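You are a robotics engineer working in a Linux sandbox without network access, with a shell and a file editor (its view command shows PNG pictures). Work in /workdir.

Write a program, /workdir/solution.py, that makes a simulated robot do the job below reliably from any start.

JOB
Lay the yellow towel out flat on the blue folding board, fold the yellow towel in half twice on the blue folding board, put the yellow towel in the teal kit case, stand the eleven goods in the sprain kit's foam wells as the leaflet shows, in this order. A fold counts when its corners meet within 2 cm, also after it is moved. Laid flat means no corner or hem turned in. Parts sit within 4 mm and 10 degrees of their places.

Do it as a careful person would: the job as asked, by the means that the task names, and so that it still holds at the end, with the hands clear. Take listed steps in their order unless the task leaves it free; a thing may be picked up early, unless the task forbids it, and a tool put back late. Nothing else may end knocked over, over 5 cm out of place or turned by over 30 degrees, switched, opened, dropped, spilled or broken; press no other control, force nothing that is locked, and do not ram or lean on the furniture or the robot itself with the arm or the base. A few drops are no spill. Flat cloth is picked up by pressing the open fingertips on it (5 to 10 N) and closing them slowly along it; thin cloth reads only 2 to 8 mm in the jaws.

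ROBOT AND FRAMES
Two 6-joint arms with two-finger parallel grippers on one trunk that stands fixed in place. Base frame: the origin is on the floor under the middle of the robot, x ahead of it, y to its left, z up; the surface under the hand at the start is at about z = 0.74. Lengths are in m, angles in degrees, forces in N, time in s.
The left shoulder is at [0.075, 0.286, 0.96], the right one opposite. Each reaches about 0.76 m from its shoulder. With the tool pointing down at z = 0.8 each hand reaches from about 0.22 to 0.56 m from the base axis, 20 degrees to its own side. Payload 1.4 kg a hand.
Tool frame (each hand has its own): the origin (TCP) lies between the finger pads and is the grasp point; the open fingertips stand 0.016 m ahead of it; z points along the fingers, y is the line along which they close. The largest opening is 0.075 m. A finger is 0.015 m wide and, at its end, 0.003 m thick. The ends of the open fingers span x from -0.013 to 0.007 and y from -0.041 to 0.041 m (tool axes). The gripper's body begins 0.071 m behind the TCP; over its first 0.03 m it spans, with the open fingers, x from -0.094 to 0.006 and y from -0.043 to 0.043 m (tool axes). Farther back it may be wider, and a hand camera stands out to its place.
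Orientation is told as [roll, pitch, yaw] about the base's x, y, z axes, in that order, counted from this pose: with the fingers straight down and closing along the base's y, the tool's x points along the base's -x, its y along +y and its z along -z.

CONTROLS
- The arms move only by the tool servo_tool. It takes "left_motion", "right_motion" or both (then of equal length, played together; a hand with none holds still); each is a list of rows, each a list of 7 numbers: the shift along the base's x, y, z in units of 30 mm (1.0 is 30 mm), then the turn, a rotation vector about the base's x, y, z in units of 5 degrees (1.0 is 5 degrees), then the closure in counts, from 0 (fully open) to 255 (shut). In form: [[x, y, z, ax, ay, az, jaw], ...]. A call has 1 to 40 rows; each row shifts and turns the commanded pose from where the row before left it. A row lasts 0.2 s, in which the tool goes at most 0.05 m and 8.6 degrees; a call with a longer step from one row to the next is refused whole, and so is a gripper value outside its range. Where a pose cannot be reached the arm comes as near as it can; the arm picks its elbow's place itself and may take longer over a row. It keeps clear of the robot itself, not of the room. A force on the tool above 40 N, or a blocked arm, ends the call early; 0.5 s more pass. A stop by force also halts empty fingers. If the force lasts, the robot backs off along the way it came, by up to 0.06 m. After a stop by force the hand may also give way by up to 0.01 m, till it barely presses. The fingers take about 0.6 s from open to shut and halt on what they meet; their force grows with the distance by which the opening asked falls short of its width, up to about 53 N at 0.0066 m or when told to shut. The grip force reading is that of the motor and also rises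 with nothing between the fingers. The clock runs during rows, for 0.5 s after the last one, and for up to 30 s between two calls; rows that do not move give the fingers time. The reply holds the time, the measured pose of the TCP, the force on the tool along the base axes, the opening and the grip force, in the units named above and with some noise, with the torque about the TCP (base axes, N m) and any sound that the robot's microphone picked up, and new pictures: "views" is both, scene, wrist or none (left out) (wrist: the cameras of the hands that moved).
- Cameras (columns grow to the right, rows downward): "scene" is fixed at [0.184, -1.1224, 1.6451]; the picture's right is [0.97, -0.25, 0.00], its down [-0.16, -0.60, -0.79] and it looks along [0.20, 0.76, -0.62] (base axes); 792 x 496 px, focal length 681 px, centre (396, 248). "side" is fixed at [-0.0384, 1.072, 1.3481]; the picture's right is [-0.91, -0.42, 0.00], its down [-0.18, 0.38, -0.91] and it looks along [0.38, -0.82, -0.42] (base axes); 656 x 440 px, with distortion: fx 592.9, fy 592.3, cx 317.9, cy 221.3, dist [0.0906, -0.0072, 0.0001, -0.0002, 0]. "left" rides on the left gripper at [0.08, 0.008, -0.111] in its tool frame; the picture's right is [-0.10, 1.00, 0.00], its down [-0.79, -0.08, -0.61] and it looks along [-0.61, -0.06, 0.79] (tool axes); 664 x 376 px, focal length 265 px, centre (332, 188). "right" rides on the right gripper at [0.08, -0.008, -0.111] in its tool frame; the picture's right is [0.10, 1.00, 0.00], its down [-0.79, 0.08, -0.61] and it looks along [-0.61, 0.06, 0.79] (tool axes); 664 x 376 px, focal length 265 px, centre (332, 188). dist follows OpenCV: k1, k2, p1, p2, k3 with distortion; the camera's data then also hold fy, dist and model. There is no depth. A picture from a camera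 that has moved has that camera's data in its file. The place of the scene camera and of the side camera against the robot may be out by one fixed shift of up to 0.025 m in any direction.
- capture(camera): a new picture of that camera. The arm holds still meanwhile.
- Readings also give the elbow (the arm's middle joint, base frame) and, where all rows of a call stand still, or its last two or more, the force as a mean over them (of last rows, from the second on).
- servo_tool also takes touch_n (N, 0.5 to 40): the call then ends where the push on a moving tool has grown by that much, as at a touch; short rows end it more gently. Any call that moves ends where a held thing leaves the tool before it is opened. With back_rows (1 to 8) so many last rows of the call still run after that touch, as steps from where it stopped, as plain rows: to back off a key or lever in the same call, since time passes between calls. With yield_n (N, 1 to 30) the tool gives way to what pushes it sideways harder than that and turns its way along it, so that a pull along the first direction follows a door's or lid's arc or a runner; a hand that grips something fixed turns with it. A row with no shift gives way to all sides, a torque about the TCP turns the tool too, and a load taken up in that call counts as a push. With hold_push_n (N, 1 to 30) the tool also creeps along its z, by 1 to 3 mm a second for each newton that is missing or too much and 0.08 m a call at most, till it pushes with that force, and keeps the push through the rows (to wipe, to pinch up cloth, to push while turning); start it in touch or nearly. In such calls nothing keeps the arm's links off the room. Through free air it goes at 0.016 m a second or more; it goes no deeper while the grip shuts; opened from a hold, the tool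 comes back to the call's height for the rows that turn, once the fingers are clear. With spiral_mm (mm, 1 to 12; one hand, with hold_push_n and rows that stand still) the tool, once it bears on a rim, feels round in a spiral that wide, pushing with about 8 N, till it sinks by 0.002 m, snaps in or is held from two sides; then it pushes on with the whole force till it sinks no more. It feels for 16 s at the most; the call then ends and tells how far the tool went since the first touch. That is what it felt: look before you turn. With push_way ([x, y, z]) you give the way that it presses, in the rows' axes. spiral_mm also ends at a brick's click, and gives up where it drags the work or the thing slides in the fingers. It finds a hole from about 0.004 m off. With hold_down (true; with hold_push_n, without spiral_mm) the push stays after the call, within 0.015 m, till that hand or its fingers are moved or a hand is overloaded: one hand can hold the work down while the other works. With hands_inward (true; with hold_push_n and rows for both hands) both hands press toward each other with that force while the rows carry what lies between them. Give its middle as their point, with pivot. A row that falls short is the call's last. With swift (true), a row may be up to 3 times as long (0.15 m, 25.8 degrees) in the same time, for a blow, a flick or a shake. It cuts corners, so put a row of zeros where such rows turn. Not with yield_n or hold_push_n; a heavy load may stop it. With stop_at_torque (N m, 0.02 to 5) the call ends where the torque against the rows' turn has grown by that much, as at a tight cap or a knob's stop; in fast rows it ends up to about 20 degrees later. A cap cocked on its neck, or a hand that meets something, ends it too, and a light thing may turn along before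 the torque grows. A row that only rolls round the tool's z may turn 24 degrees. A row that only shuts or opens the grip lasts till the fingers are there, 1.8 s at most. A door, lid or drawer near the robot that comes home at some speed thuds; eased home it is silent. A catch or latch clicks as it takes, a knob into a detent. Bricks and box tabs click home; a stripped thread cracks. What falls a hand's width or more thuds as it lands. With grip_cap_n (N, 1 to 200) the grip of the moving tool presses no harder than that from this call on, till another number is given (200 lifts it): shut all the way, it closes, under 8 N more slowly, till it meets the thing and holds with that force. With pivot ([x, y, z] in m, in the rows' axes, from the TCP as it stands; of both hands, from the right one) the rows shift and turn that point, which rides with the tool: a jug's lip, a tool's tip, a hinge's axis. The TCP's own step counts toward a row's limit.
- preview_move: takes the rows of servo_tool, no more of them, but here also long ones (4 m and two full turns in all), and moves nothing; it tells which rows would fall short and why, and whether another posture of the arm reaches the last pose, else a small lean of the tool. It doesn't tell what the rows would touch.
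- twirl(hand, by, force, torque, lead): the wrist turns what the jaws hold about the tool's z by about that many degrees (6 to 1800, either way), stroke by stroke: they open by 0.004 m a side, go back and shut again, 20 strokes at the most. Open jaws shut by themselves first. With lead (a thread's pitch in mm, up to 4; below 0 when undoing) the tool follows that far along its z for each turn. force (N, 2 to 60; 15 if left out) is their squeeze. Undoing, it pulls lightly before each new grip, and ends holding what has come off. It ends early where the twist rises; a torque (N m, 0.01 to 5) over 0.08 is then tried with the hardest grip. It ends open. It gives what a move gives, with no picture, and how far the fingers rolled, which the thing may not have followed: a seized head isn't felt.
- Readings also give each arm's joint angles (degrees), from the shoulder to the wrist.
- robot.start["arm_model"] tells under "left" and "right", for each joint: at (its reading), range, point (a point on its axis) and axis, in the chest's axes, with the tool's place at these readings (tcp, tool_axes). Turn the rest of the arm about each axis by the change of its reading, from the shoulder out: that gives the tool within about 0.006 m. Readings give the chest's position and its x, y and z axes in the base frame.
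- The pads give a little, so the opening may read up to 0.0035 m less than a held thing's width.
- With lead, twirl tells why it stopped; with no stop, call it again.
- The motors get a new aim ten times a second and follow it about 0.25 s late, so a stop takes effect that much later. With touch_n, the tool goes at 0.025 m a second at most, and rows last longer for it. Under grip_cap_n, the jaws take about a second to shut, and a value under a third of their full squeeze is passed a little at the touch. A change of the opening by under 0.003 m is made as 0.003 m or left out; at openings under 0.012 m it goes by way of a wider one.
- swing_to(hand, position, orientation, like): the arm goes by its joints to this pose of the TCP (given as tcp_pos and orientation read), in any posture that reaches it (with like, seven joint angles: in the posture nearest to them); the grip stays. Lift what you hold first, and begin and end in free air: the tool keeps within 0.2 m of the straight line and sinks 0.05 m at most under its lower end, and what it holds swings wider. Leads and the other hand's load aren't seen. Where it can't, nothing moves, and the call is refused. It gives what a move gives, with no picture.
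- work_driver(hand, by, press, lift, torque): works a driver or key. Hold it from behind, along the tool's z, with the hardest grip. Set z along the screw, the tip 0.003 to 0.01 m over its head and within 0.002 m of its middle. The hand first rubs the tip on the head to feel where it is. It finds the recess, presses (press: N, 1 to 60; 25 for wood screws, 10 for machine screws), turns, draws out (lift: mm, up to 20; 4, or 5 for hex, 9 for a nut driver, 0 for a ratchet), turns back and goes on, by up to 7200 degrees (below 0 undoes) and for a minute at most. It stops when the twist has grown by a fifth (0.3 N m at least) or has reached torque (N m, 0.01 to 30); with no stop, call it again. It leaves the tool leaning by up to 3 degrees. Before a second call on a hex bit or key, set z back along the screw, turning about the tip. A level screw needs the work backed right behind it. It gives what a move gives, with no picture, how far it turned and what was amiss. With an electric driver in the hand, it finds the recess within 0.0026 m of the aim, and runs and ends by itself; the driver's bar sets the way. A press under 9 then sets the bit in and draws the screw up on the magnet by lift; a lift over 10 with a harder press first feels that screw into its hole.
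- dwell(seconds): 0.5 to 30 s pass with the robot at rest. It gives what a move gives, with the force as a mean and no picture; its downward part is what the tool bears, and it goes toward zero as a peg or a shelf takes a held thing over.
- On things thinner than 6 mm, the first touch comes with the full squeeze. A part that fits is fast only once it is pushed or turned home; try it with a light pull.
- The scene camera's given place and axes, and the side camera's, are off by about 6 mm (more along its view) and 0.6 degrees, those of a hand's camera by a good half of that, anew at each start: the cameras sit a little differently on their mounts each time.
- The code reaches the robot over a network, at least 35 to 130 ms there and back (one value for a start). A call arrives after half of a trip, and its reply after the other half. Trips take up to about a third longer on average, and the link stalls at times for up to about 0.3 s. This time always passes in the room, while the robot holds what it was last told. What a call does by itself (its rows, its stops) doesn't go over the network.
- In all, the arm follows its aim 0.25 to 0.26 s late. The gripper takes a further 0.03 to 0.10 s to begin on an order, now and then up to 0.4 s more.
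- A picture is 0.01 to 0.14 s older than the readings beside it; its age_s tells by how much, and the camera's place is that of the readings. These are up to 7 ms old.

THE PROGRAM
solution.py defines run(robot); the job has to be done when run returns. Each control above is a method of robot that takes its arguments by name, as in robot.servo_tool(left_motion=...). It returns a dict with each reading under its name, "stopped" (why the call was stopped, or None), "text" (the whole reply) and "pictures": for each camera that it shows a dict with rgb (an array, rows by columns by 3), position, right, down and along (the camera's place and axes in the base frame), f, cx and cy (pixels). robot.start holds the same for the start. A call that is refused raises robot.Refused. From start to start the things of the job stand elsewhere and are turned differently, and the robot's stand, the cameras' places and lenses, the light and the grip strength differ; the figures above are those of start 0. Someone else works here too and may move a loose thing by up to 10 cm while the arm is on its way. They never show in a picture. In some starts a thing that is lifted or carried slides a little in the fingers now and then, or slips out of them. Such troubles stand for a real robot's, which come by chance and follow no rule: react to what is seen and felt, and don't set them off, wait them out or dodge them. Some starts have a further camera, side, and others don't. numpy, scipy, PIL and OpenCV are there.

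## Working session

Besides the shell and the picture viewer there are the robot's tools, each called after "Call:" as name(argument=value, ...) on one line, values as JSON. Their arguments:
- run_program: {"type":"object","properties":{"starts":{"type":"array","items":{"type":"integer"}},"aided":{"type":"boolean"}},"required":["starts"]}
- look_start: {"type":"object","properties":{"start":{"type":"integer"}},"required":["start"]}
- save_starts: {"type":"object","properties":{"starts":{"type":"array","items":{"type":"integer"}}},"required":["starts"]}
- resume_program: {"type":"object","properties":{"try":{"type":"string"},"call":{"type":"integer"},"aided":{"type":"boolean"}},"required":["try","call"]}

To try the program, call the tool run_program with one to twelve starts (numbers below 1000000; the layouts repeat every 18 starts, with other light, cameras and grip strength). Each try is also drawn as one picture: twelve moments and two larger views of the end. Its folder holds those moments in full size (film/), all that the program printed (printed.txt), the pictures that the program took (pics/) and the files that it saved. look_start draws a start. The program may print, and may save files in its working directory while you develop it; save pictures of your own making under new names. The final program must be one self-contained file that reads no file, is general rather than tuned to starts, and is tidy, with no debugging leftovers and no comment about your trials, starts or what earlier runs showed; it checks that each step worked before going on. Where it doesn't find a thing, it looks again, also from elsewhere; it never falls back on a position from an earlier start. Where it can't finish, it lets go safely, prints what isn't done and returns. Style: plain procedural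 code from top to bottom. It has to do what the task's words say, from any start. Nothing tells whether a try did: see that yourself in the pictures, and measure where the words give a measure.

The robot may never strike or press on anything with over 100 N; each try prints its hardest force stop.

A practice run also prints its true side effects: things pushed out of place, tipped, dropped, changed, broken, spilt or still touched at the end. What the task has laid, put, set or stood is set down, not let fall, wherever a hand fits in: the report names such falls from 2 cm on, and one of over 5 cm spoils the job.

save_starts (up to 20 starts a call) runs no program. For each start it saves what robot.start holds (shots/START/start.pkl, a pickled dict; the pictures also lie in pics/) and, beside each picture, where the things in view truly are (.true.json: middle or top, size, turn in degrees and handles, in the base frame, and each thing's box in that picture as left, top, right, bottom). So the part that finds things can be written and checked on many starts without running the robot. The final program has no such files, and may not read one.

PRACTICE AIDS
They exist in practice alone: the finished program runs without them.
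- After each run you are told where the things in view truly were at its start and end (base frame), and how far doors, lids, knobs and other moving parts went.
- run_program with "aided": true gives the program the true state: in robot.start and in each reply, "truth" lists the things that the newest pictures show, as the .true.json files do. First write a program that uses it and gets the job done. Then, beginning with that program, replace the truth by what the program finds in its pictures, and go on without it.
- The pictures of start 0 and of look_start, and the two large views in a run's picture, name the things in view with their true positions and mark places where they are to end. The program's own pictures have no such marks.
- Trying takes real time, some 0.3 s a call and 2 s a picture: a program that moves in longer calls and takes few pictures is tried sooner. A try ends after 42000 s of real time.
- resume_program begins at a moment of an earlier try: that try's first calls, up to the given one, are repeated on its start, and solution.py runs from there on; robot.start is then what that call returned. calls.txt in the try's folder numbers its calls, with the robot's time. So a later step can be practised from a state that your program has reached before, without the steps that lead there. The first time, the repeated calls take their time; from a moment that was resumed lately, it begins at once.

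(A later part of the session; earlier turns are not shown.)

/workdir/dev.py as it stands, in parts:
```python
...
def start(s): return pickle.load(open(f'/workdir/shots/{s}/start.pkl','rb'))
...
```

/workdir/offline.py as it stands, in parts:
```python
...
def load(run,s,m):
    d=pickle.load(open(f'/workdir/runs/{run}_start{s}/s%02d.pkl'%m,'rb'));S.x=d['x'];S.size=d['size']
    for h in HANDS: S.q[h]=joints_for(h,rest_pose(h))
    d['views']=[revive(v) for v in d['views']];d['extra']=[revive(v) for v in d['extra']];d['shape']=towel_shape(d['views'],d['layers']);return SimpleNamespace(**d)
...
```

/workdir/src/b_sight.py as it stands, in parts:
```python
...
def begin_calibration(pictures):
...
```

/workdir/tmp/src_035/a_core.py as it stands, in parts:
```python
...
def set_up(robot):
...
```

Call:
save_starts(starts=[1000,1001,1002,1003,1004,1005,1006,1007,1008,1009,1010,1011,1012,1013,1014,1015,1016,1017,1018,1019])

```text
shots/1000: start.pkl, pics/000_scene.true.json, pics/000_right.true.json, pics/000_left.true.json, pics/000_side.true.json
shots/1001: start.pkl, pics/000_scene.true.json, pics/000_right.true.json, pics/000_left.true.json, pics/000_side.true.json
shots/1002: start.pkl, pics/000_scene.true.json, pics/000_right.true.json, pics/000_left.true.json, pics/000_side.true.json
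shots/1003: start.pkl, pics/000_scene.true.json, pics/000_right.true.json, pics/000_left.true.json, pics/000_side.true.json
shots/1004: start.pkl, pics/000_scene.true.json, pics/000_right.true.json, pics/000_left.true.json, pics/000_side.true.json
shots/1005: start.pkl, pics/000_scene.true.json, pics/000_right.true.json, pics/000_left.true.json, pics/000_side.true.json
shots/1006: start.pkl, pics/000_scene.true.json, pics/000_right.true.json, pics/000_left.true.json, pics/000_side.true.json
shots/1007: start.pkl, pics/000_scene.true.json, pics/000_right.true.json, pics/000_left.true.json, pics/000_side.true.json
shots/1008: start.pkl, pics/000_scene.true.json, pics/000_right.true.json, pics/000_left.true.json, pics/000_side.true.json
shots/1009: start.pkl, pics/000_scene.true.json, pics/000_right.true.json, pics/000_left.true.json, pics/000_side.true.json
shots/1010: start.pkl, pics/000_scene.true.json, pics/000_right.true.json, pics/000_left.true.json, pics/000_side.true.json
shots/1011: start.pkl, pics/000_scene.true.json, pics/000_right.true.json, pics/000_left.true.json, pics/000_side.true.json
shots/1012: start.pkl, pics/000_scene.true.json, pics/000_right.true.json, pics/000_left.true.json, pics/000_side.true.json
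shots/1013: start.pkl, pics/000_scene.true.json, pics/000_right.true.json, pics/000_left.true.json, pics/000_side.true.json
shots/1014: start.pkl, pics/000_scene.true.json, pics/000_right.true.json, pics/000_left.true.json, pics/000_side.true.json
shots/1015: start.pkl, pics/000_scene.true.json, pics/000_right.true.json, pics/000_left.true.json, pics/000_side.true.json
shots/1016: start.pkl, pics/000_scene.true.json, pics/000_right.true.json, pics/000_left.true.json, pics/000_side.true.json
shots/1017: start.pkl, pics/000_scene.true.json, pics/000_right.true.json, pics/000_left.true.json, pics/000_side.true.json
shots/1018: start.pkl, pics/000_scene.true.json, pics/000_right.true.json, pics/000_left.true.json, pics/000_side.true.json
shots/1019: start.pkl, pics/000_scene.true.json, pics/000_right.true.json, pics/000_left.true.json, pics/000_side.true.json
```

Call:
save_starts(starts=[1020,1021,1022,1023,1024,1025,1026,1027,1028,1029,1030,1031,1032,1033,1034,1035,1036,1037,1038,1039])

```text
shots/1020: start.pkl, pics/000_scene.true.json, pics/000_right.true.json, pics/000_left.true.json, pics/000_side.true.json
shots/1021: start.pkl, pics/000_scene.true.json, pics/000_right.true.json, pics/000_left.true.json, pics/000_side.true.json
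shots/1022: start.pkl, pics/000_scene.true.json, pics/000_right.true.json, pics/000_left.true.json, pics/000_side.true.json
shots/1023: start.pkl, pics/000_scene.true.json, pics/000_right.true.json, pics/000_left.true.json, pics/000_side.true.json
shots/1024: start.pkl, pics/000_scene.true.json, pics/000_right.true.json, pics/000_left.true.json, pics/000_side.true.json
shots/1025: start.pkl, pics/000_scene.true.json, pics/000_right.true.json, pics/000_left.true.json, pics/000_side.true.json
shots/1026: start.pkl, pics/000_scene.true.json, pics/000_right.true.json, pics/000_left.true.json, pics/000_side.true.json
shots/1027: start.pkl, pics/000_scene.true.json, pics/000_right.true.json, pics/000_left.true.json, pics/000_side.true.json
shots/1028: start.pkl, pics/000_scene.true.json, pics/000_right.true.json, pics/000_left.true.json, pics/000_side.true.json
shots/1029: start.pkl, pics/000_scene.true.json, pics/000_right.true.json, pics/000_left.true.json, pics/000_side.true.json
shots/1030: start.pkl, pics/000_scene.true.json, pics/000_right.true.json, pics/000_left.true.json, pics/000_side.true.json
shots/1031: start.pkl, pics/000_scene.true.json, pics/000_right.true.json, pics/000_left.true.json, pics/000_side.true.json
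shots/1032: start.pkl, pics/000_scene.true.json, pics/000_right.true.json, pics/000_left.true.json, pics/000_side.true.json
shots/1033: start.pkl, pics/000_scene.true.json, pics/000_right.true.json, pics/000_left.true.json, pics/000_side.true.json
shots/1034: start.pkl, pics/000_scene.true.json, pics/000_right.true.json, pics/000_left.true.json, pics/000_side.true.json
shots/1035: start.pkl, pics/000_scene.true.json, pics/000_right.true.json, pics/000_left.true.json, pics/000_side.true.json
shots/1036: start.pkl, pics/000_scene.true.json, pics/000_right.true.json, pics/000_left.true.json, pics/000_side.true.json
shots/1037: start.pkl, pics/000_scene.true.json, pics/000_right.true.json, pics/000_left.true.json, pics/000_side.true.json
shots/1038: start.pkl, pics/000_scene.true.json, pics/000_right.true.json, pics/000_left.true.json, pics/000_side.true.json
shots/1039: start.pkl, pics/000_scene.true.json, pics/000_right.true.json, pics/000_left.true.json, pics/000_side.true.json
```

Call:
save_starts(starts=[1040,1041,1042,1043,1044,1045,1046,1047,1048,1049,1050,1051,1052,1053,1054,1055,1056,1057,1058,1059])

```text
shots/1040: start.pkl, pics/000_scene.true.json, pics/000_right.true.json, pics/000_left.true.json, pics/000_side.true.json
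shots/1041: start.pkl, pics/000_scene.true.json, pics/000_right.true.json, pics/000_left.true.json, pics/000_side.true.json
shots/1042: start.pkl, pics/000_scene.true.json, pics/000_right.true.json, pics/000_left.true.json, pics/000_side.true.json
shots/1043: start.pkl, pics/000_scene.true.json, pics/000_right.true.json, pics/000_left.true.json, pics/000_side.true.json
shots/1044: start.pkl, pics/000_scene.true.json, pics/000_right.true.json, pics/000_left.true.json, pics/000_side.true.json
shots/1045: start.pkl, pics/000_scene.true.json, pics/000_right.true.json, pics/000_left.true.json, pics/000_side.true.json
shots/1046: start.pkl, pics/000_scene.true.json, pics/000_right.true.json, pics/000_left.true.json, pics/000_side.true.json
shots/1047: start.pkl, pics/000_scene.true.json, pics/000_right.true.json, pics/000_left.true.json, pics/000_side.true.json
shots/1048: start.pkl, pics/000_scene.true.json, pics/000_right.true.json, pics/000_left.true.json, pics/000_side.true.json
shots/1049: start.pkl, pics/000_scene.true.json, pics/000_right.true.json, pics/000_left.true.json, pics/000_side.true.json
shots/1050: start.pkl, pics/000_scene.true.json, pics/000_right.true.json, pics/000_left.true.json, pics/000_side.true.json
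shots/1051: start.pkl, pics/000_scene.true.json, pics/000_right.true.json, pics/000_left.true.json, pics/000_side.true.json
shots/1052: start.pkl, pics/000_scene.true.json, pics/000_right.true.json, pics/000_left.true.json, pics/000_side.true.json
shots/1053: start.pkl, pics/000_scene.true.json, pics/000_right.true.json, pics/000_left.true.json, pics/000_side.true.json
shots/1054: start.pkl, pics/000_scene.true.json, pics/000_right.true.json, pics/000_left.true.json, pics/000_side.true.json
shots/1055: start.pkl, pics/000_scene.true.json, pics/000_right.true.json, pics/000_left.true.json, pics/000_side.true.json
shots/1056: start.pkl, pics/000_scene.true.json, pics/000_right.true.json, pics/000_left.true.json, pics/000_side.true.json
shots/1057: start.pkl, pics/000_scene.true.json, pics/000_right.true.json, pics/000_left.true.json, pics/000_side.true.json
shots/1058: start.pkl, pics/000_scene.true.json, pics/000_right.true.json, pics/000_left.true.json, pics/000_side.true.json
shots/1059: start.pkl, pics/000_scene.true.json, pics/000_right.true.json, pics/000_left.true.json, pics/000_side.true.json
```

Call:
save_starts(starts=[1060,1061,1062,1063,1064,1065,1066,1067,1068,1069,1070,1071,1072,1073,1074,1075,1076,1077,1078,1079])

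```text
shots/1060: start.pkl, pics/000_scene.true.json, pics/000_right.true.json, pics/000_left.true.json, pics/000_side.true.json
shots/1061: start.pkl, pics/000_scene.true.json, pics/000_right.true.json, pics/000_left.true.json, pics/000_side.true.json
shots/1062: start.pkl, pics/000_scene.true.json, pics/000_right.true.json, pics/000_left.true.json, pics/000_side.true.json
shots/1063: start.pkl, pics/000_scene.true.json, pics/000_right.true.json, pics/000_left.true.json, pics/000_side.true.json
shots/1064: start.pkl, pics/000_scene.true.json, pics/000_right.true.json, pics/000_left.true.json, pics/000_side.true.json
shots/1065: start.pkl, pics/000_scene.true.json, pics/000_right.true.json, pics/000_left.true.json, pics/000_side.true.json
shots/1066: start.pkl, pics/000_scene.true.json, pics/000_right.true.json, pics/000_left.true.json, pics/000_side.true.json
shots/1067: start.pkl, pics/000_scene.true.json, pics/000_right.true.json, pics/000_left.true.json, pics/000_side.true.json
shots/1068: start.pkl, pics/000_scene.true.json, pics/000_right.true.json, pics/000_left.true.json, pics/000_side.true.json
shots/1069: start.pkl, pics/000_scene.true.json, pics/000_right.true.json, pics/000_left.true.json, pics/000_side.true.json
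shots/1070: start.pkl, pics/000_scene.true.json, pics/000_right.true.json, pics/000_left.true.json, pics/000_side.true.json
shots/1071: start.pkl, pics/000_scene.true.json, pics/000_right.true.json, pics/000_left.true.json, pics/000_side.true.json
shots/1072: start.pkl, pics/000_scene.true.json, pics/000_right.true.json, pics/000_left.true.json, pics/000_side.true.json
shots/1073: start.pkl, pics/000_scene.true.json, pics/000_right.true.json, pics/000_left.true.json, pics/000_side.true.json
shots/1074: start.pkl, pics/000_scene.true.json, pics/000_right.true.json, pics/000_left.true.json, pics/000_side.true.json
shots/1075: start.pkl, pics/000_scene.true.json, pics/000_right.true.json, pics/000_left.true.json, pics/000_side.true.json
shots/1076: start.pkl, pics/000_scene.true.json, pics/000_right.true.json, pics/000_left.true.json, pics/000_side.true.json
shots/1077: start.pkl, pics/000_scene.true.json, pics/000_right.true.json, pics/000_left.true.json, pics/000_side.true.json
shots/1078: start.pkl, pics/000_scene.true.json, pics/000_right.true.json, pics/000_left.true.json, pics/000_side.true.json
shots/1079: start.pkl, pics/000_scene.true.json, pics/000_right.true.json, pics/000_left.true.json, pics/000_side.true.json
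```

```bash
cd /workdir; nproc; free -g | head -2; df -h . | tail -1; python3 -c "
import json
T=json.load(open('shots/1000/pics/000_right.true.json'));print(type(T));print(json.dumps(T)[:1500])"; ls runs | sed 's/_start.*//' | uniq -c | tail -16; cat src/e_towel.py
```

```text
2
               total        used        free      shared  buff/cache   available
Mem:               3           0           3           0           0           3
/dev/vda        252G   18G   65G  21% /
<class 'dict'>
{"time_s": 0.0, "things": [{"name": "yellow towel", "centre": [0.434, 0.375, 0.764], "corners": [[0.547, 0.432, 0.755], [0.411, 0.476, 0.75], [0.363, 0.323, 0.764], [0.48, 0.256, 0.759]], "top_z": 0.808, "own_corners": [[0.446, 0.458, 0.749], [0.378, 0.359, 0.748], [0.427, 0.231, 0.765], [0.513, 0.413, 0.75]], "lies_open": 0.4}, {"name": "blue folding board", "top": [0.455, 0.35, 0.746], "size": [0.416, 0.376], "yaw": -90.0}, {"name": "teal kit case", "top": [0.391, 0.009, 0.744], "size": [0.212, 0.204], "yaw": -92.0}, {"name": "teal kit case", "centre": [0.453, 0.007, 0.752], "size": [0.222, 0.338, 0.024], "yaw": -92.0, "tilt": 0, "foot_top_z": [0.74, 0.764], "box": [485, 124, 664, 299]}, {"name": "beige crepe bandage", "centre": [0.329, -0.176, 0.765], "size": [0.042, 0.042, 0.05], "yaw": -111.0, "tilt": 0, "foot_top_z": [0.74, 0.79], "box": [503, 131, 561, 179]}, {"name": "beige crepe bandage", "centre": [0.737, -0.314, 0.765], "size": [0.042, 0.042, 0.05], "yaw": -101.0, "tilt": 0, "foot_top_z": [0.74, 0.79], "box": [342, 289, 363, 320]}, {"name": "blue spray can", "centre": [0.495, -0.386, 0.785], "size": [0.035, 0.035, 0.09], "yaw": 24.0, "tilt": 0, "foot_top_z": [0.74, 0.83], "box": [329, 204, 353, 262]}, {"name": "green balm jar", "centre": [0.537, -0.314, 0.76], "size": [0.039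, 0.039, 0.041], "yaw": -156.0, "tilt": 0, "foot_top_z": [0.74, 0.781], "box": [366, 227, 391, 260]}, {"name": "white strapping roll", "centre": [0.42, -0.219, 0.752], "size": [0.042, 0.042, 0.0
      1 018
      1 019
      1 020
     12 021
     12 022
     12 023
     12 024
     12 025
     12 026
     12 027
     12 028
     12 029
     12 031
      8 033
      8 034
     12 035


# ------------------------------------------------------------------------------------ handling the towel

BESIDE, PINCHED, TOWEL_TIME = 0.017, 0.031, 2600

# How to pick the towel up as it lies: toward which end, how far within it, how widely, and at an edge or from above.
PICKS = {
    "heap": ((0, 0), 0.028, 0.037, 0),
    "bundle": ((0, -0.4), 0.012, 0.037, 1),
    "folded": ((0.3, 0.3), 0.04, 0.03, 0),
}


def cloth_grip(hand, point, inward, width, depth, layers, turns=(-10, 10), heading=None, other=None):
    """How to pinch the cloth at some depth within a point; the outer finger dips beside an edge of so many layers."""
    dip = np.arcsin((0.001 + 0.0025 * layers) / width) if layers else 0.0
    turns, sides, tilts = combinations(np.linspace(*turns, 9) * DEG, [1, -1], np.arange(-40, 60, 2.5) * DEG)
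    headings = inward + turns + sides * np.pi / 2
    axes = rot_z(headings) @ rot_x(-sides * dip) @ attitude(0, tilts)
    middles = at_height(point + depth * direction(inward + turns), BOARD_Z + 0.003 * max(layers, 1))
    cost = 2 * turns ** 2 + (tilts - 8 * DEG) ** 2 + (0 if heading is None else 0.2 * wrap(headings - heading) ** 2)
    pose, cost = easiest(hand, middles, axes, cost, width, S.q[OTHER[hand]] if other is None else other)
    inner = np.sign(pose[1][:2, 1] @ direction(inward))
    return SimpleNamespace(pose=pose, cost=cost, width=width, layers=layers, pin=FINGERTIPS + [0, inner * width / 2, 0],
                           inward=at_height(inner * pose[1][:2, 1], 0.0))


def corner_grips(choices):
    """How to pinch corners, each chosen with one of its two hems and a heading for the hand."""
    grips = {}
    for hand in sorted(choices, reverse=True):
        corner, hem, heading = choices[hand]
        other = OTHER[hand]
        if other in choices:
            posture = joints_for(other, grips[other].pose if grips else rest_pose(other))
        else:
            posture = S.q[other]
        inward = heading_of(corner.hems[hem]) + (np.pi / 2, -np.pi / 2)[hem]
        grips[hand] = cloth_grip(hand, corner.point + BESIDE * corner.hems[hem], inward, 0.039, 0.0125, 1,
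                                 ((-45, 10), (-10, 45))[hem], heading, posture)
        grips[hand].corner = corner.point
    return grips


def cost_of(grips):
    return sum(grip.cost for grip in grips.values())


def holds_cloth(hand):
    return 0.001 < opening(hand) < 0.04


def hover(grips):
    for hand in sorted(grips):
        if not np.isfinite(cost_of(grips)) or not travel(hand, shifted(grips[hand].pose, 0.075 * UP), grips[hand].width):
            raise Missed("the cloth is out of reach")


def press_and_close(grips):
    """Press the open fingertips on the cloth and close them slowly; notes in each grip where it took hold.

    At an edge the hand moves inward as it closes, so that the inner finger pins the cloth where it lies.
    """
    glide({hand: [shifted(grip.pose, 0.035 * UP), shifted(grip.pose, 0.001 * UP)] for hand, grip in grips.items()},
          [0.025, 0.015], {hand: grip.width for hand, grip in grips.items()}, free=False)
    if "out of reach" in S.reply["text"]:
        raise Missed("the cloth is out of reach")
    bear_down(grips, 6)
    paths, widths, pushes = {}, {}, {}
    for hand, grip in grips.items():
        grip.spot = (tool_pose(hand)[0] + tool_pose(hand)[1] @ grip.pin)[:2]
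        widths[hand] = np.linspace(opening(hand), 0, int(grip.width / 0.0048))
        slides = (opening(hand) - np.maximum(widths[hand] - 0.003, 0.0035 * grip.layers)) / 2 * (grip.layers > 0)
        paths[hand] = S.q[hand] + np.outer(slides, turns_for(hand, grip.inward))
        pushes[hand] = 1.5 * grip.inward - 6 * UP
    if not follow(paths, widths, pushes=pushes, hold_push_n=7, push_way=[0, 0, -1]):
        work_jaws({hand: np.zeros(2) for hand in grips}, free=False)
    for hand, grip in grips.items():
        grip.shut, grip.tip, grip.heading = tool_pose(hand), tip_of(hand), heading_now(hand)


def pinch(grips):
    """Take hold of the cloth and lift it a little; a hand that closes on nothing tries again farther in."""
    if not np.isfinite(cost_of(grips)):
        raise Missed("the cloth is out of reach")
    empty = grips
    for _ in range(3):
        press_and_close(empty)
        empty = {hand: grip for hand, grip in empty.items() if not holds_cloth(hand)}
        for grip in empty.values():
            grip.pose = shifted(grip.pose, 0.007 * grip.inward)
        if not empty:
            break
    else:
        raise Missed("the fingers closed on nothing")
    lifts = {}
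    for hand, grip in grips.items():
        slack = 0.004 * unit(tip_of(OTHER[hand]) - tip_of(hand)) * (S.jaw[OTHER[hand]] == 0)
        lifts[hand] = [shifted(grip.shut, slack + at_height(0.6 * (grip.spot - grip.tip[:2]), 0.035))]
    carry_cloth(lifts, 0.015)


def carry_cloth(plans, stride):
    """Move the hands through their poses, making sure that they keep hold of the cloth."""
    done = pursue(paths_through(plans, stride))
    if not all(holds_cloth(hand) for hand in plans):
        raise Missed("the towel slipped")
    if not done:
        raise Missed("the arm was stopped")


def pinch_corners(choices):
    """Pinch corners after a close look at them; gives the grips."""
    hover(corner_grips(choices))
    seen = {hand: corner_in(look(hand), choice[0]) for hand, choice in choices.items()}
    if any(seen[hand] is None and choices[hand][0].clean for hand in choices):
        raise Missed("the corner is not where it was")
    for hand, (corner, *_) in choices.items():
        if seen[hand]:
            corner.point, corner.hems = seen[hand].point, (seen[hand] if seen[hand].clean else corner).hems
    grips = corner_grips(choices)
    pinch(grips)
    return grips


def lead(ways, stride=0.03):
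    """Lead the fingertips of one hand or both, with the cloth, through stops; gives their last poses."""
    plans = {}
    for hand, stops in ways.items():
        plans[hand], costs = zip(*[pose_for_tip(hand, *stop) for stop in stops])
        if not np.isfinite(costs).all():
            raise Missed("the towel's way is out of reach")
    carry_cloth(plans, stride)
    return {hand: poses[-1] for hand, poses in plans.items()}


def let_go(hands, sweep=(0, 0)):
    """Open the fingers and draw them off the cloth, sweeping its hem outward."""
    away = at_height(sweep, 0.0)
    steps = np.array([(0, 0, 0.008), (0.05, 0.001, 0.016), (0.12, 0.002, 0.024), (0.2, 0.004, 0.032),
                      (0.3, 0.006, 0.04), (0.5, 0.006, 0.04), (0.75, 0.007, 0.04), (0.95, 0.012, 0.04),
                      (1, 0.028, 0.04), (0.9, 0.05, 0.04), (0.7, 0.075, 0.04), (0.6, 0.09, 0.04)])
    paths = {hand: [joints_for(hand, shifted(tool_pose(hand), share * away + (z + slant * width / 2) * UP))
                    for share, z, width in steps]
             for hand in hands for slant in [max(abs(np.sin(roll_now(hand))) - 0.1, 0)]}
    pursue(paths, {hand: np.clip(opening(hand), 0.004, 0.03) + steps[:, 2] for hand in hands})


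def give_up_grips():
    """Set down on the board whatever the hands still hold of the towel."""
    tips = {hand: tip_of(hand) for hand in HANDS if S.jaw[hand] == 0 and holds_cloth(hand)}
    if not tips:
        return
    middle, plans = np.mean(list(tips.values()), 0), {}
    room = BOARD_HALF - (0.1 if middle[2] > BOARD_Z + 0.06 else 0.02)
    shift = np.clip(middle[:2], S.x[BOARD][:2] - room, S.x[BOARD][:2] + room) - middle[:2]
    for hand, tip in tips.items():
        stops = [pose_for_tip(hand, at_height(tip[:2] + shift, z), heading_now(hand)) for z in (tip[2], BOARD_Z + 0.025)]
        plans[hand] = [pose if np.isfinite(cost) else tool_pose(hand) for pose, cost in stops]
    glide(plans, 0.025)
    let_go(tips)


def lay_out(ends, headings, way, length, drag, low=0.022, tilt=10 * DEG):
    """Let the cloth hang from the hands, then draw it along `way` over the board till they are at their ends."""
    ways = {}
    for hand, end in ends.items():
        stops = [(length + drag - 0.04, length + 0.03), (length + drag, length + 0.03),
                 (length + drag - 0.025, length), (0.045, low + 0.025), (0, low)]
        ways[hand] = [(at_height(end - back * direction(way), BOARD_Z + z), headings[hand], 0,
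                       tilt if hand == "right" else 10 * DEG) for back, z in stops]
        first = 0.75 * tip_of(hand) + 0.25 * ways[hand][0][0]
        ways[hand].insert(0, (at_height(first, BOARD_Z + 0.55 * length), heading_now(hand)))
    return lead(ways, [0.03, 0.035, 0.015, 0.015, 0.025, 0.02])


# --------------------------------------------------------------------------------- laying the towel flat

def on_board(points, margin):
    return outside_box(to_frame(S.x[BOARD], points), BOARD_HALF).max() < margin


def near_right(depth):
    """Where the near right corner of a towel of this depth lies best for both arms."""
    near, right = S.x[BOARD][:2] - BOARD_HALF
    return np.array([np.clip(0.266, near + 0.018, near + 2 * BOARD_HALF[0] - depth - 0.006),
                     np.clip(0.14, right + 0.02, right + 0.04)])


def lay_sheet(span, hem, headings):
    """Lay the towel, held beside the ends of a hem this long, from the near side of the board to the far side."""
    depth = TOWEL_SIDES[int(hem < TOWEL_SIDES.mean() - 0.004)]
    end = near_right(depth) + [depth - PINCHED, (TOWEL_SIDES.sum() - depth - span) / 2 + 0.01]
    settle(lay_out({"right": end, "left": end + [0, span - 0.006]}, headings, 0, depth - PINCHED, 0.04), 0.004)
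    let_go(HANDS, (0.03, 0))


def pick_up(shape):
    """Pinch the towel with the left hand: a little way along a hem from a corner, or at the very end of a bundle."""
    middle, (toward, inset, width, layers) = shape.outline.mean(0), PICKS[S.lies]
    away, turn = shape.outline - middle, 30 if layers else 80
    scores = norm(away) + 0.02 * unit(away) @ direction(2.4 * S.picks) + away @ toward
    start = outermost(shape, scores)
    spots = [point + inset * unit(middle - point) for point in [start.point, *shape.outline[np.argsort(-scores)[::10]]]]
    if S.lies == "folded" or S.lies == "heap" and start.clean:
        spots[:0] = [start.point + 0.07 * start.hems[i] + (inset - 0.004) * start.hems[1 - i]
                     for i in np.roll((0, 1), S.picks)]
    S.lies, S.picks = "heap", S.picks + 1
    for spot in spots + [middle]:
        local = to_frame(S.x[CASE], spot)
        if outside_box(local, CASE_HALF) > 0.035 or outside_box(local - BAY_MIDDLE, BAY_HALF) < -0.035:
            grips = {"left": cloth_grip("left", spot, heading_of(middle - spot), width, 0, layers, (-turn, turn), 0)}
            if np.isfinite(cost_of(grips)):
                hover(grips)
                seen = towel_shape(shape.views + [look("left")])
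                if seen is None or seen.spread < 0.75 * shape.spread:
                    raise Missed("the towel has been moved")
                return pinch(grips)
    raise Missed("the towel is out of reach")


def draw_tail():
    """Draw the towel out over the board with the left hand so that a corner trails; gives a choice for pinching that."""
    line, length, height = near_right(0.2) + [0.085, 0.035], 0.335, 0.385
    for _ in range(2):
        park("right")
        lay_out({"left": line + [0, length]}, {"left": 0}, np.pi / 2, height, 0.06)
        held = tip_of("left")[:2]
        shape = survey_towel("right", patch(line + [0, 0.04], 0.1), wanted=lambda points: points[:, 1] < line[1] + 0.14)
        tail = outermost(shape, norm(shape.outline - held))
        length = norm(tail.point - held) - 0.015
        height = length + 0.035
        if length < 0.235:
            S.lies = "bundle"
            raise Missed("the towel hangs too short")
        choice = min(({"right": (tail, hem, None)} for hem in (0, 1)), key=lambda each: cost_of(corner_grips(each)))
        if cost_of(corner_grips(choice)) < 3:
            break
    return choice


def unfurl(shape):
    """Get from a heap to two neighbouring corners: the one that trails, and the one that hangs lowest beside it."""
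    pick_up(shape)
    span = norm(pinch_corners(draw_tail())["right"].spot - tip_of("left")[:2])
    end = near_right(0.2) + [0.02, 0.025]
    lay_out({"right": end, "left": end + [0, span - 0.004]}, {"right": 30 * DEG, "left": 0}, np.pi, 0.22, 0.05,
            0.016, 35 * DEG)
    let_go(["left"])
    shape = survey_towel("left", patch(end + [0.17, span / 2], 0.12), wanted=lambda points: points[:, 0] > end[0] + 0.1)
    apex = outermost(shape, shape.outline[:, 0])
    grip = pinch_corners({"left": (apex, 1, heading_of(apex.hems[1]) + np.pi)})["left"]
    span = np.clip(norm(grip.spot - tip_of("right")[:2]), *TOWEL_SIDES - 0.05)
    lay_sheet(span, span + 0.035, {"right": 10 * DEG, "left": 90 * DEG})


def hems_of(shape):
    """The pairs of corners with a hem between them, and their flaws; of a well spread towel also the rough sides."""
    corners = [corner for corner in corners_of(shape) if corner.clean]
    hems = [(a, b, 0) for a, b in zip(corners, corners[1:] + corners[:1])
            if TOWEL_SIDES[0] - 0.035 < norm(a.point - b.point) < TOWEL_SIDES[1] + 0.012 and bulge(shape, a, b) < 0.025]
    for i in range(4 * int(shape.spread > 0.7)):
        ends = [four_corners(shape)[j] for j in (i - 1, i)]
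        side, flaws = ends[1].point - ends[0].point, bulge(shape, *ends) / 0.02 + sum(not end.clean for end in ends)
        for end, along, hem in zip(ends, (unit(side), -unit(side)), (0, 1)):
            if not end.clean:
                end.point = end.point + along * np.clip(0.6 * (norm(side) - 0.23), 0, 0.035)
                end.hems[hem] = along
        if 0.19 < norm(side) < TOWEL_SIDES[1] + 0.02 and flaws < 4:
            hems.append((*ends, 2 + flaws))
    return hems


def best_hem(shape):
    """The hem that the hands can best take, as a choice of corner for each hand."""
    best, choice = np.inf, None
    for a, b, flaws in hems_of(shape):
        for pair in ({"left": (a, 0), "right": (b, 1)}, {"left": (b, 1), "right": (a, 0)}):
            way = heading_of(pair["left"][0].point - pair["right"][0].point)
            if abs(wrap(way - np.pi / 2)) < 105 * DEG:
                pair = {hand: (*pair[hand], way) for hand in HANDS}
                cost = cost_of(corner_grips(pair)) + wrap(way - np.pi / 2) ** 2 + flaws
                if cost < best:
                    best, choice = cost, pair
    return choice


def spread_out(shape):
    """Bring the towel nearer to lying flat: lay it anew by one of its hems if one shows, else unfurl it."""
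    choice = best_hem(shape) if shape.spread > 0.6 and S.relaid < (5 if shape.spread > 0.93 else 3) else None
    S.relaid = S.relaid + 1 if choice else 0
    if choice:
        left, right = map(pinch_corners(choice).get, HANDS)
        lay_sheet(norm(left.spot - right.spot), norm(left.corner - right.corner), dict.fromkeys(HANDS, np.pi / 2))
    else:
        unfurl(shape)
    return patch(near_right(0.285) + 0.14, 0.15)


def near_corners(corners):
    way = heading_of(corners[3].point - corners[0].point)
    return {"right": (corners[0], 1, way), "left": (corners[3], 0, way)}


def ready_to_fold(shape):
    """Whether the towel lies flat, on the board, and where the hands can fold it."""
    corners = four_corners(shape)
    points = np.array([corner.point for corner in corners])
    far_end = at_height(points[1] + [-PINCHED, BESIDE], BOARD_Z + 0.014)
    return (lies_flat(shape) and on_board(points, 0.007) and abs(heading_of(points[1] - points[0])) < 20 * DEG
            and cost_of(corner_grips(near_corners(corners))) < 3 and pose_for_tip("right", far_end, np.pi / 2)[1] < 2)


# ------------------------------------------------------------------------------------- folding the towel

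def bow(grips, goals, layers, offsets, shares, heights):
    """Lead pinched corners along part of the bow over to their goals; gives the hands' last poses."""
    way = heading_of(sum(goals[hand].point - grip.corner for hand, grip in grips.items()))
    starts = {hand: grip.spot for hand, grip in grips.items()}
    ends = {hand: from_frame(np.r_[goals[hand].point, way],
                             to_frame(np.r_[grip.corner, way], grip.spot) * [-1, 1] + offsets[hand])
            for hand, grip in grips.items()}
    if len(grips) == 2:
        excess = max(norm(ends["left"] - ends["right"]) - norm(starts["left"] - starts["right"]) + 0.003, 0)
        for hand in HANDS:
            starts[hand] = starts[hand] - SIDE[hand] * 0.004 * direction(way + np.pi / 2)
            ends[hand] = ends[hand] - SIDE[hand] * excess / 2 * direction(way + np.pi / 2)
    high = np.mean([norm(ends[hand] - starts[hand]) for hand in grips]) / 2 + 0.007 * layers - 0.009
    ways = {}
    for hand, grip in grips.items():
        turn = np.clip(2 * wrap(way - np.pi / 2 - grip.heading, np.pi), -0.4, 0.4)
        ways[hand] = [(at_height(starts[hand] + share * (ends[hand] - starts[hand]),
                                 BOARD_Z + max(height * high, 0.016 + 0.009 * layers)), grip.heading + share * turn)
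                      for share, height in zip(shares, heights)]
    return lead(ways, 0.02)


def follow_goals(goals, way, layers, sideways):
    """Move goals to where the hands' cameras see those corners now: along the way, and some of them sideways too."""
    for hand, goal in goals.items():
        frame = np.r_[goal.point, way]
        shift = to_frame(frame, (corner_in(look(hand), goal, layers, 0.035) or goal).point) * [1, hand in sideways]
        goal.point = from_frame(frame, shift * (0.75 if norm(shift) < 0.008 else 1))


def flip(grips, goals, layers, offsets):
    """Carry the pinched corners over and lay them on their goals, each with an offset onward and to the left."""
    way = heading_of(sum(goals[hand].point - grip.corner for hand, grip in grips.items()))
    bow(grips, goals, layers, offsets, (0.15, 0.32, 0.52), (0.55, 0.85, 1))
    follow_goals(goals, way, layers, ["left"])
    poses = bow(grips, goals, layers, offsets, (0.7, 0.87, 0.96, 1), (0.88, 0.58, 0.36, 0))
    if layers > 1:
        follow_goals(goals, way, layers, [])
        poses = bow(grips, goals, layers, offsets, [1], [0])
    settle(poses, 0.002)
    carry_cloth({hand: [shifted(pose, -0.011 * UP)] for hand, pose in poses.items()}, 0.006)
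    let_go(grips, (0.035 * layers - 0.005) * direction(way))


def first_fold(shape):
    """Fold the near hem onto the far one, with a hand beside each corner."""
    corners = four_corners(shape)
    sides = sides_of(corners)
    S.size = TOWEL_SIDES if sides[0] + sides[2] < sides[1] + sides[3] else TOWEL_SIDES[::-1]
    flip(pinch_corners(near_corners(corners)), {"right": corners[1], "left": corners[2]}, 1,
         {"right": (-0.0135, 0.0125), "left": (0.001, 0.0115)})
    S.covered = {1: corners[1].point - [0.007, 0.004], 2: corners[2].point + [0.004, -0.001]}
    return patch(shape.outline.mean(0) + [0.07, 0], (0.08, 0.16))


def pinch_right_side(shape, beside, layers, width):
    """Pinch all layers on the right side, some way from the far corner; gives the towel's shape and the grip."""
    for close_look in (True, False):
        far = np.r_[outer_corner(shape, 1).point, long_way(shape)]
        local = to_frame(far, shape.outline)
        edge = from_frame(far, (local[np.abs(local[:, 1] - beside) < 0.012, 0].min(initial=0.02), beside))
        grip = cloth_grip("left", edge, far[2], width, width / 2 - 0.001 - 0.001 * layers, layers)
        if close_look:
            hover({"left": grip})
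            before, shape = shape, towel_shape(shape.views + [look("left")], layers)
            if shape is None or shape.spread < 0.8 * before.spread:
                raise Missed("the towel has been moved")
    grip.corner = far[:2]
    pinch({"left": grip})
    if opening("left") < 0.0058:
        carry_cloth({"left": [shifted(grip.shut, at_height(grip.spot - grip.tip[:2], 0.008))]}, 0.015)
        let_go(["left"], -0.06 * grip.inward)
        raise Missed("the fingers did not take all layers")
    return shape, grip


def second_fold(shape):
    """Fold the strip's right end onto its left end."""
    shape, grip = pinch_right_side(shape, 0.052, 2, 0.052)
    goal = outer_corner(shape, 2)
    flip({"left": grip}, {"left": goal}, 2, {"left": (-0.0075, -0.0035)})
    S.covered = {2: from_frame(np.r_[goal.point, goal.axis], (-0.002, -0.008))}
    return patch(shape.outline.mean(0) + [0, 0.07], 0.085)


def put_in_case(shape):
    """Take the folded towel by the middle of its crease and draw it over the rim into the case's bay."""
    find_case("right")
    park("right")
    shape, grip = pinch_right_side(shape, S.size[0] / 4, 4, 0.058)
    lying = np.r_[shape.outline.mean(0), long_way(shape) - np.pi / 2]
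    spot = to_frame(lying, grip.spot) - [0, 0.012]
    for stops in ([(0.2, 0.045)], [(0.13, 0.06), (0.07, 0.055), (0.02, 0.04), (0, 0.028)]):
        look("scene")
        bay = np.r_[from_frame(S.x[CASE], BAY_MIDDLE), S.x[CASE][2]]
        lead({"left": [(at_height(from_frame(bay, spot + [0, back]), BOARD_Z + z), grip.heading + bay[2] - lying[2])
                       for back, z in stops]}, 0.017)
    let_go(["left"], -0.015 * direction(bay[2] + np.pi / 2))
    return patch(bay[:2], 0.1)


def has_reached(stage, shape):
    """Whether the towel lies flat (0), folded once (1), folded twice (2), or so folded in the case (3)."""
    if stage < 1:
        return stage < 0 or ready_to_fold(shape)
    layers, corners, gap = ((2, (2, 1), 0.019), (4, [2], 0.018), (4, [2], 0.016))[stage - 1]
    in_bay = outside_box(to_frame(S.x[CASE], shape.outline) - BAY_MIDDLE, BAY_HALF).max() < 0.003
    return (folded_as(shape, S.size / [2, layers / 2], 0.022) and not rumpled(shape, layers)
            and (in_bay if stage == 3 else on_board(shape.outline, 0.015))
            and all(corner_gap(shape, index, layers) < gap + S.leeway for index in corners))


def pack_towel():
    """Look at the towel and take the next step with it, starting over where a step has gone wrong."""
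    S.picks, S.relaid, S.lies, S.covered, S.leeway = 1, 0, "heap", {}, 0.0
    stages, layers, points, begun = [-1], 1, patch(near_right(0.285) + 0.14, 0.15), S.reply["clock"]
    while S.reply["clock"] - begun < TOWEL_TIME:
        park("right")
        shape = survey_towel("left", points, layers)
        hoped = [stages[-1] + 1] + [stages[-1]] * (len(set(stages[-3:])) > 1) + [-1]
        stage = next(each for each in hoped if has_reached(each, shape))
        if stage == 3:
            return
        if stage < 0 and layers > 1:
            S.lies, S.leeway = "folded", S.leeway + 0.0007
        stages.append(stage)
        S.covered = {}
        try:
            points = (spread_out, first_fold, second_fold, put_in_case)[stage + 1](shape)
            layers = (1, 2, 4, 4)[stage + 1]
        except Missed:
            give_up_grips()
            points, layers = patch(shape.outline.mean(0), 0.14), (1, 1, 2, 4)[stage + 1]
    raise Stuck("the towel does not come to lie neatly")
```

```bash
cd /workdir; sed -i "s/board=\[t for t in T if 'board' in t\['name'\]\]\[0\]/board=([t for t in T if 'board' in t['name']]+[dict(top=S.x[BOARD])])[0]/" tmp/st1.py; time python3 tmp/st1.py && python3 tmp/st2.py
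```

```text
121
2 2 111 1 [ 2. -5.] [ 2. -4.] 0.4 miss [] false []
4 4 111 1 [ 3. -5.] [ 1. -4.] -0.3 miss [] false []
5 5 011 1 [-6.  0.] [ 1. -2.] 1.2 miss [] false []
6 6 111 1 [ 4. -1.] [-2. -1.] -0.5 miss [] false []
7 7 111 1 [ 7. -0.] [ 4. -1.] -0.2 miss [] false []
9 9 111 1 [ 1. -4.] [ 2. -2.] -0.1 miss [] false []
10 10 011 1 [-3.  0.] [-1.  1.] -0.1 miss [] false []
11 11 111 1 [ 4. -3.] [ 1. -2.] -0.4 miss [] false []
12 12 011 1 [ 4. -6.] [ 2. -6.] -0.8 miss [] false []
13 13 111 1 [-2. -1.] [-1.  1.] 0.7 miss [] false []
14 14 111 1 [ 1. -3.] [ 1. -2.] 0.3 miss [] false []
15 15 111 1 [0. 1.] [1. 1.] 0.3 miss [] false []
16 16 111 1 [-2. -1.] [-1. -0.] 0.6 miss [] false []
101 11 111 0 [ 5. -4.] [ 2. -2.] -0.5 miss [] false []
107 17 111 1 [ 5. -2.] [ 1. -2.] -0.6 miss [] false []
200 2 111 1 [-2. -3.] [-1. -2.] 0.4 miss [] false []
202 4 111 1 [ 3. -2.] [ 3. -1.] 0.0 miss [] false []
204 6 111 1 [ 3. -1.] [0. 1.] -0.1 miss [] false []
206 8 111 0 [-3.  0.] [-3.  1.] 0.1 miss [] false []
209 11 111 1 [ 1. -3.] [ 3. -2.] 0.3 miss [] false []
210 12 011 2 [ 0. -2.] [ 1. -2.] -0.2 miss [] false []
213 15 010 2 [-4.  1.] [-129.   -4.] -178.4 miss [('bandage', np.float64(0.62), np.float64(0.39)), ('vial', np.float64(-0.7), np.float64(0.4)), ('vial', np.float64(-0.95), np.float64(0.35)), ('vial', np.float64(-0.95), np.float64(0.31))] false [('bandage', [0.23, -0.44], np.float64(0.87)), ('bandage', [0.43, -0.25], np.float64(0.61)), ('jar', [0.3, -0.37], np.float64(0.86)), ('roll', [0.29, -0.3], np.float64(0.78)), ('roll', [0.57, -0.32], np.float64(0.7)), ('vial', [0.37, -0.44], np.float64(0.62)), ('vial', [0.37, -0.21], np.float64(0.57)), ('vial', [0.45, -0.36], np.float64(0.51))]
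214 16 111 1 [ 4. -0.] [4. 0.] 0.3 miss [] false []
218 2 111 1 [ 1. -3.] [ 0. -1.] 0.2 miss [] false []
219 3 111 1 [1. 1.] [ 0. -1.] 0.2 miss [] false []
1000 10 111 1 [-1. -0.] [-1.  1.] -0.1 miss [] false []
1001 11 111 1 [ 3. -0.] [ 3. -1.] 0.0 miss [] false []
1002 12 111 1 [ 3. -2.] [ 2. -3.] -0.6 miss [] false []
1003 13 111 1 [-3.  0.] [-2.  2.] 0.4 miss [] false []
1006 16 111 1 [2. 3.] [2. 4.] 0.3 miss [] false []
1007 17 111 0 [ 4. -2.] [ 2. -1.] -0.3 miss [] false []
1008 0 111 1 [-2. -4.] [-1. -4.] 0.3 miss [] false []
1010 2 111 1 [-0. -3.] [ 0. -1.] 0.3 miss [] false []
1011 3 111 1 [1. 1.] [0. 0.] 0.2 miss [] false []
1012 4 011 1 [-4. -1.] [-1. -2.] 0.4 miss [] false []
1015 7 111 1 [ 1. -0.] [ 2. -1.] 0.5 miss [] false []
1017 9 111 1 [ 1. -0.] [-0.  1.] -0.5 miss [] false []
1018 10 111 1 [ 7. -3.] [ 3. -2.] -0.7 miss [] false []
1019 11 111 1 [ 3. -4.] [ 0. -3.] -0.5 miss [] false []
1020 12 111 1 [ 0. -2.] [ 1. -1.] -0.2 miss [] false []
1023 15 111 0 [ 3. -3.] [ 2. -2.] -0.1 miss [] false []
1024 16 111 1 [ 2. -1.] [ 1. -1.] 0.1 miss [] false []
1026 0 011 2 [-4. -2.] [ 1. -2.] 0.6 miss [] false []
1027 1 111 1 [-1.  0.] [1. 2.] -0.0 miss [] false []
1029 3 111 1 [-2.  2.] [-1.  1.] 0.5 miss [] false []
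1030 4 111 1 [ 3. -2.] [ 2. -1.] -0.3 miss [] false []
1031 5 111 1 [ 2. -4.] [ 2. -3.] 0.1 miss [] false []
1033 7 111 0 [10. -4.] [ 6. -3.] -0.6 miss [] false []
1035 9 111 1 [0. 0.] [ 5. -4.] -0.7 miss [] false []
1040 14 111 1 [ 1. -3.] [ 1. -2.] 0.2 miss [] false []
1042 16 111 1 [-2. -1.] [ 0. -0.] 0.6 miss [] false []
1043 17 111 1 [ 2. -2.] [ 2. -2.] -0.1 miss [] false []
1045 1 111 1 [ 2. -0.] [2. 1.] -0.2 miss [] false []
1046 2 111 1 [ 7. -6.] [ 4. -3.] -0.3 miss [] false []
1047 3 111 1 [-1.  2.] [ 0. -1.] 0.4 miss [] false []
1048 4 111 1 [-1. -3.] [ 1. -3.] 0.4 miss [] false []
1049 5 111 1 [-3.  3.] [ 0. -0.] 0.6 miss [] false []
1051 7 111 1 [3. 1.] [ 3. -0.] 0.3 miss [] false []
1052 8 111 1 [ 2. -3.] [ 3. -2.] 0.4 miss [] false []
1054 10 111 1 [ 8. -0.] [7. 1.] -0.2 miss [] false []
1055 11 111 1 [ 2. -1.] [ 1. -1.] -0.1 miss [] false []
1056 12 111 1 [ 1. -4.] [ 2. -2.] -0.2 miss [] false []
1058 14 111 0 [ 3. -5.] [ 4. -3.] 0.3 miss [] false []
1059 15 111 0 [ 3. -2.] [ 1. -2.] -0.2 miss [] false []
1061 17 111 0 [-1. -2.] [-3. -2.] -0.4 miss [] false []
1062 0 011 2 [-3. -2.] [ 1. -2.] 0.8 miss [] false []
1063 1 111 1 [-1. -4.] [-0. -2.] -0.2 miss [] false []
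1064 2 111 1 [ 1. -1.] [ 3. -0.] 0.7 miss [] false []
1065 3 111 1 [4. 1.] [ 1. -0.] -0.3 miss [] false []
1066 4 111 1 [ 5. -4.] [ 4. -2.] -0.2 miss [] false []
1068 6 111 1 [-1.  3.] [-1.  4.] 0.6 miss [] false []
1069 7 111 0 [ 3. -1.] [ 0. -0.] -0.4 miss [] false []
1070 8 111 1 [-7.  1.] [-3.  1.] 0.7 miss [] false []
1071 9 111 0 [-3. -3.] [-2. -2.] -0.3 miss [] false []
1072 10 111 1 [ 5. -2.] [ 4. -1.] -0.2 miss [] false []
1073 11 111 1 [ 4. -5.] [-0. -5.] -0.5 miss [] false []
1074 12 011 1 [ 1. -3.] [ 4. -2.] -0.1 miss [] false []
1076 14 111 1 [ 1. -1.] [ 1. -1.] 0.2 miss [] false []
1078 16 111 1 [-1. -1.] [-1.  1.] 0.4 miss [] false []
bandage 125 126 match [0.57 0.6  0.63 0.7 ]
    beige [0.12 0.13 0.13 0.14 0.15] [-0.11 -0.11 -0.1  -0.08 -0.08] [0.52 0.54 0.6  0.71 0.74]
    navy [-0.11 -0.09 -0.05 -0.02 -0.  ] [0.13 0.16 0.21 0.28 0.32] [0.19 0.22 0.27 0.33 0.41]
jar 72 72 match [0.76 0.77 0.79 0.84]
    green [-0.69 -0.68 -0.64 -0.6  -0.57] [-0.42 -0.41 -0.37 -0.33 -0.32] [0.45 0.5  0.63 0.67 0.68]
can 26 26 match [0.41 0.45 0.55 0.71]
    blue [-0.59 -0.58 -0.33 -0.23 -0.23] [0.43 0.44 0.51 0.67 0.67] [0.26 0.27 0.4  0.43 0.44]
    white [-0.05 -0.03 -0.02 -0.01  0.  ] [0.03 0.04 0.08 0.09 0.12] [0.91 0.94 1.08 1.14 1.19]
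roll 100 100 match [0.52 0.55 0.6  0.76]
    brown [0.07 0.08 0.19 0.25 0.3 ] [-0.58 -0.41 -0.28 -0.08 -0.05] [0.09 0.14 0.23 0.3  0.34]
    grey [-0.02 -0.01 -0.    0.01  0.02] [-0.01 -0.01  0.01  0.04  0.05] [0.4  0.41 0.52 0.63 0.67]
    white [-0.01 -0.01 -0.01 -0.    0.  ] [0.04 0.05 0.06 0.06 0.07] [0.76 0.78 0.88 0.98 0.99]
box 20 20 match [0.47 0.47 0.49 0.75]
    red [0.75 0.76 0.84 0.92 0.93] [-0.17 -0.17 -0.13 -0.1  -0.09] [0.28 0.28 0.35 0.39 0.4 ]
vial 177 180 match [-0.95  0.48  0.54  0.61]
    pink [0.   0.28 0.41 0.45 0.48] [-0.01  0.16  0.2   0.22  0.23] [0.3  0.33 0.41 0.59 0.91]
    white [-0.04 -0.03 -0.02  0.    0.05] [-0.    0.03  0.07  0.09  0.11] [0.82 0.89 1.01 1.09 1.12]
('left', 'board') 121 [-0.18 -0.16 -0.15 -0.14 -0.14] [0.43 0.43 0.45 0.46 0.47] [0.35 0.37 0.41 0.43 0.44] [0.98 0.99 0.99]
('left', 'teal') 121 [-0.89 -0.85 -0.8  -0.7  -0.67] [0.15 0.16 0.17 0.18 0.19] [0.6  0.64 0.68 0.73 0.74] [0.93 0.94 0.95]
('left', 'towel') 116 [0.07 0.08 0.08 0.09 0.09] [-0.67 -0.66 -0.62 -0.57 -0.56] [0.63 0.66 0.72 0.78 0.81] [0.95 0.98 0.99]
('right', 'board') 111 [-0.18 -0.17 -0.15 -0.14 -0.14] [0.41 0.44 0.46 0.48 0.49] [0.25 0.28 0.37 0.42 0.47] [0.63 0.79 0.96]
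('right', 'teal') 121 [-0.89 -0.87 -0.83 -0.73 -0.68] [0.15 0.16 0.17 0.18 0.18] [0.57 0.62 0.66 0.71 0.74] [0.92 0.93 0.95]
('right', 'towel') 3 [0.09 0.09 0.09 0.1  0.1 ] [-0.64 -0.64 -0.63 -0.55 -0.55] [0.5  0.5  0.53 0.61 0.62] [0.9  0.91 0.97]
('scene', 'board') 121 [-0.15 -0.15 -0.13 -0.12 -0.09] [0.36 0.39 0.41 0.44 0.46] [0.36 0.38 0.42 0.47 0.5 ] [0.79 0.92 0.97]
('scene', 'teal') 121 [-0.84 -0.8  -0.55 -0.43 -0.39] [0.12 0.14 0.15 0.17 0.18] [0.53 0.62 0.7  0.77 0.8 ] [0.87 0.91 0.94]
('scene', 'towel') 121 [0.08 0.08 0.1  0.12 0.16] [-0.82 -0.77 -0.69 -0.61 -0.52] [0.48 0.5  0.58 0.69 0.77] [0.87 0.97 0.99]
real	1m43.371s
user	3m15.750s
sys	0m1.236s
```

```bash
cd /workdir; cat > tmp/st3.py <<'E'
exec(open('/workdir/tmp/st1.py').read().split("if __name__")[0])
s=213
st=pickle.load(open(f'/workdir/shots/{s}/start.pkl','rb'));set_up(SimpleNamespace(start=st));views=begin_calibration(st['pictures'])
print(S.x[CASE],[(v.located,v.case_seen) for v in views])
ims=[]
for v in views:
    dark=(v.light<0.5)&~v.blue&~v.teal&~v.yellow
    ims+=[cv2.resize(v.rgb.astype(np.uint8),(664,376)),cv2.resize((np.dstack([dark,v.teal,v.pale])*255).astype(np.uint8),(664,376))]
cv2.imwrite('/workdir/tmp/a.png',np.vstack([np.hstack(ims[i:i+2]) for i in (0,2,4)])[...,::-1])
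print(sorted({(s,[t['yaw'] for t in things(s) if t['name']=='teal kit case' and 'centre' in t][0]) for s in range(18)}))
E
python3 tmp/st3.py
```

```text
[ 0.24 -0.04 -3.1 ] [(False, False), (True, np.False_), (False, False)]
[(0, -89.0), (1, -83.0), (2, -95.0), (3, -89.0), (4, -92.0), (5, -90.0), (6, -90.0), (7, -90.0), (8, -89.0), (9, -89.0), (10, -92.0), (11, -92.0), (12, -95.0), (13, -87.0), (14, -100.0), (15, -89.0), (16, -92.0), (17, -89.0)]
```

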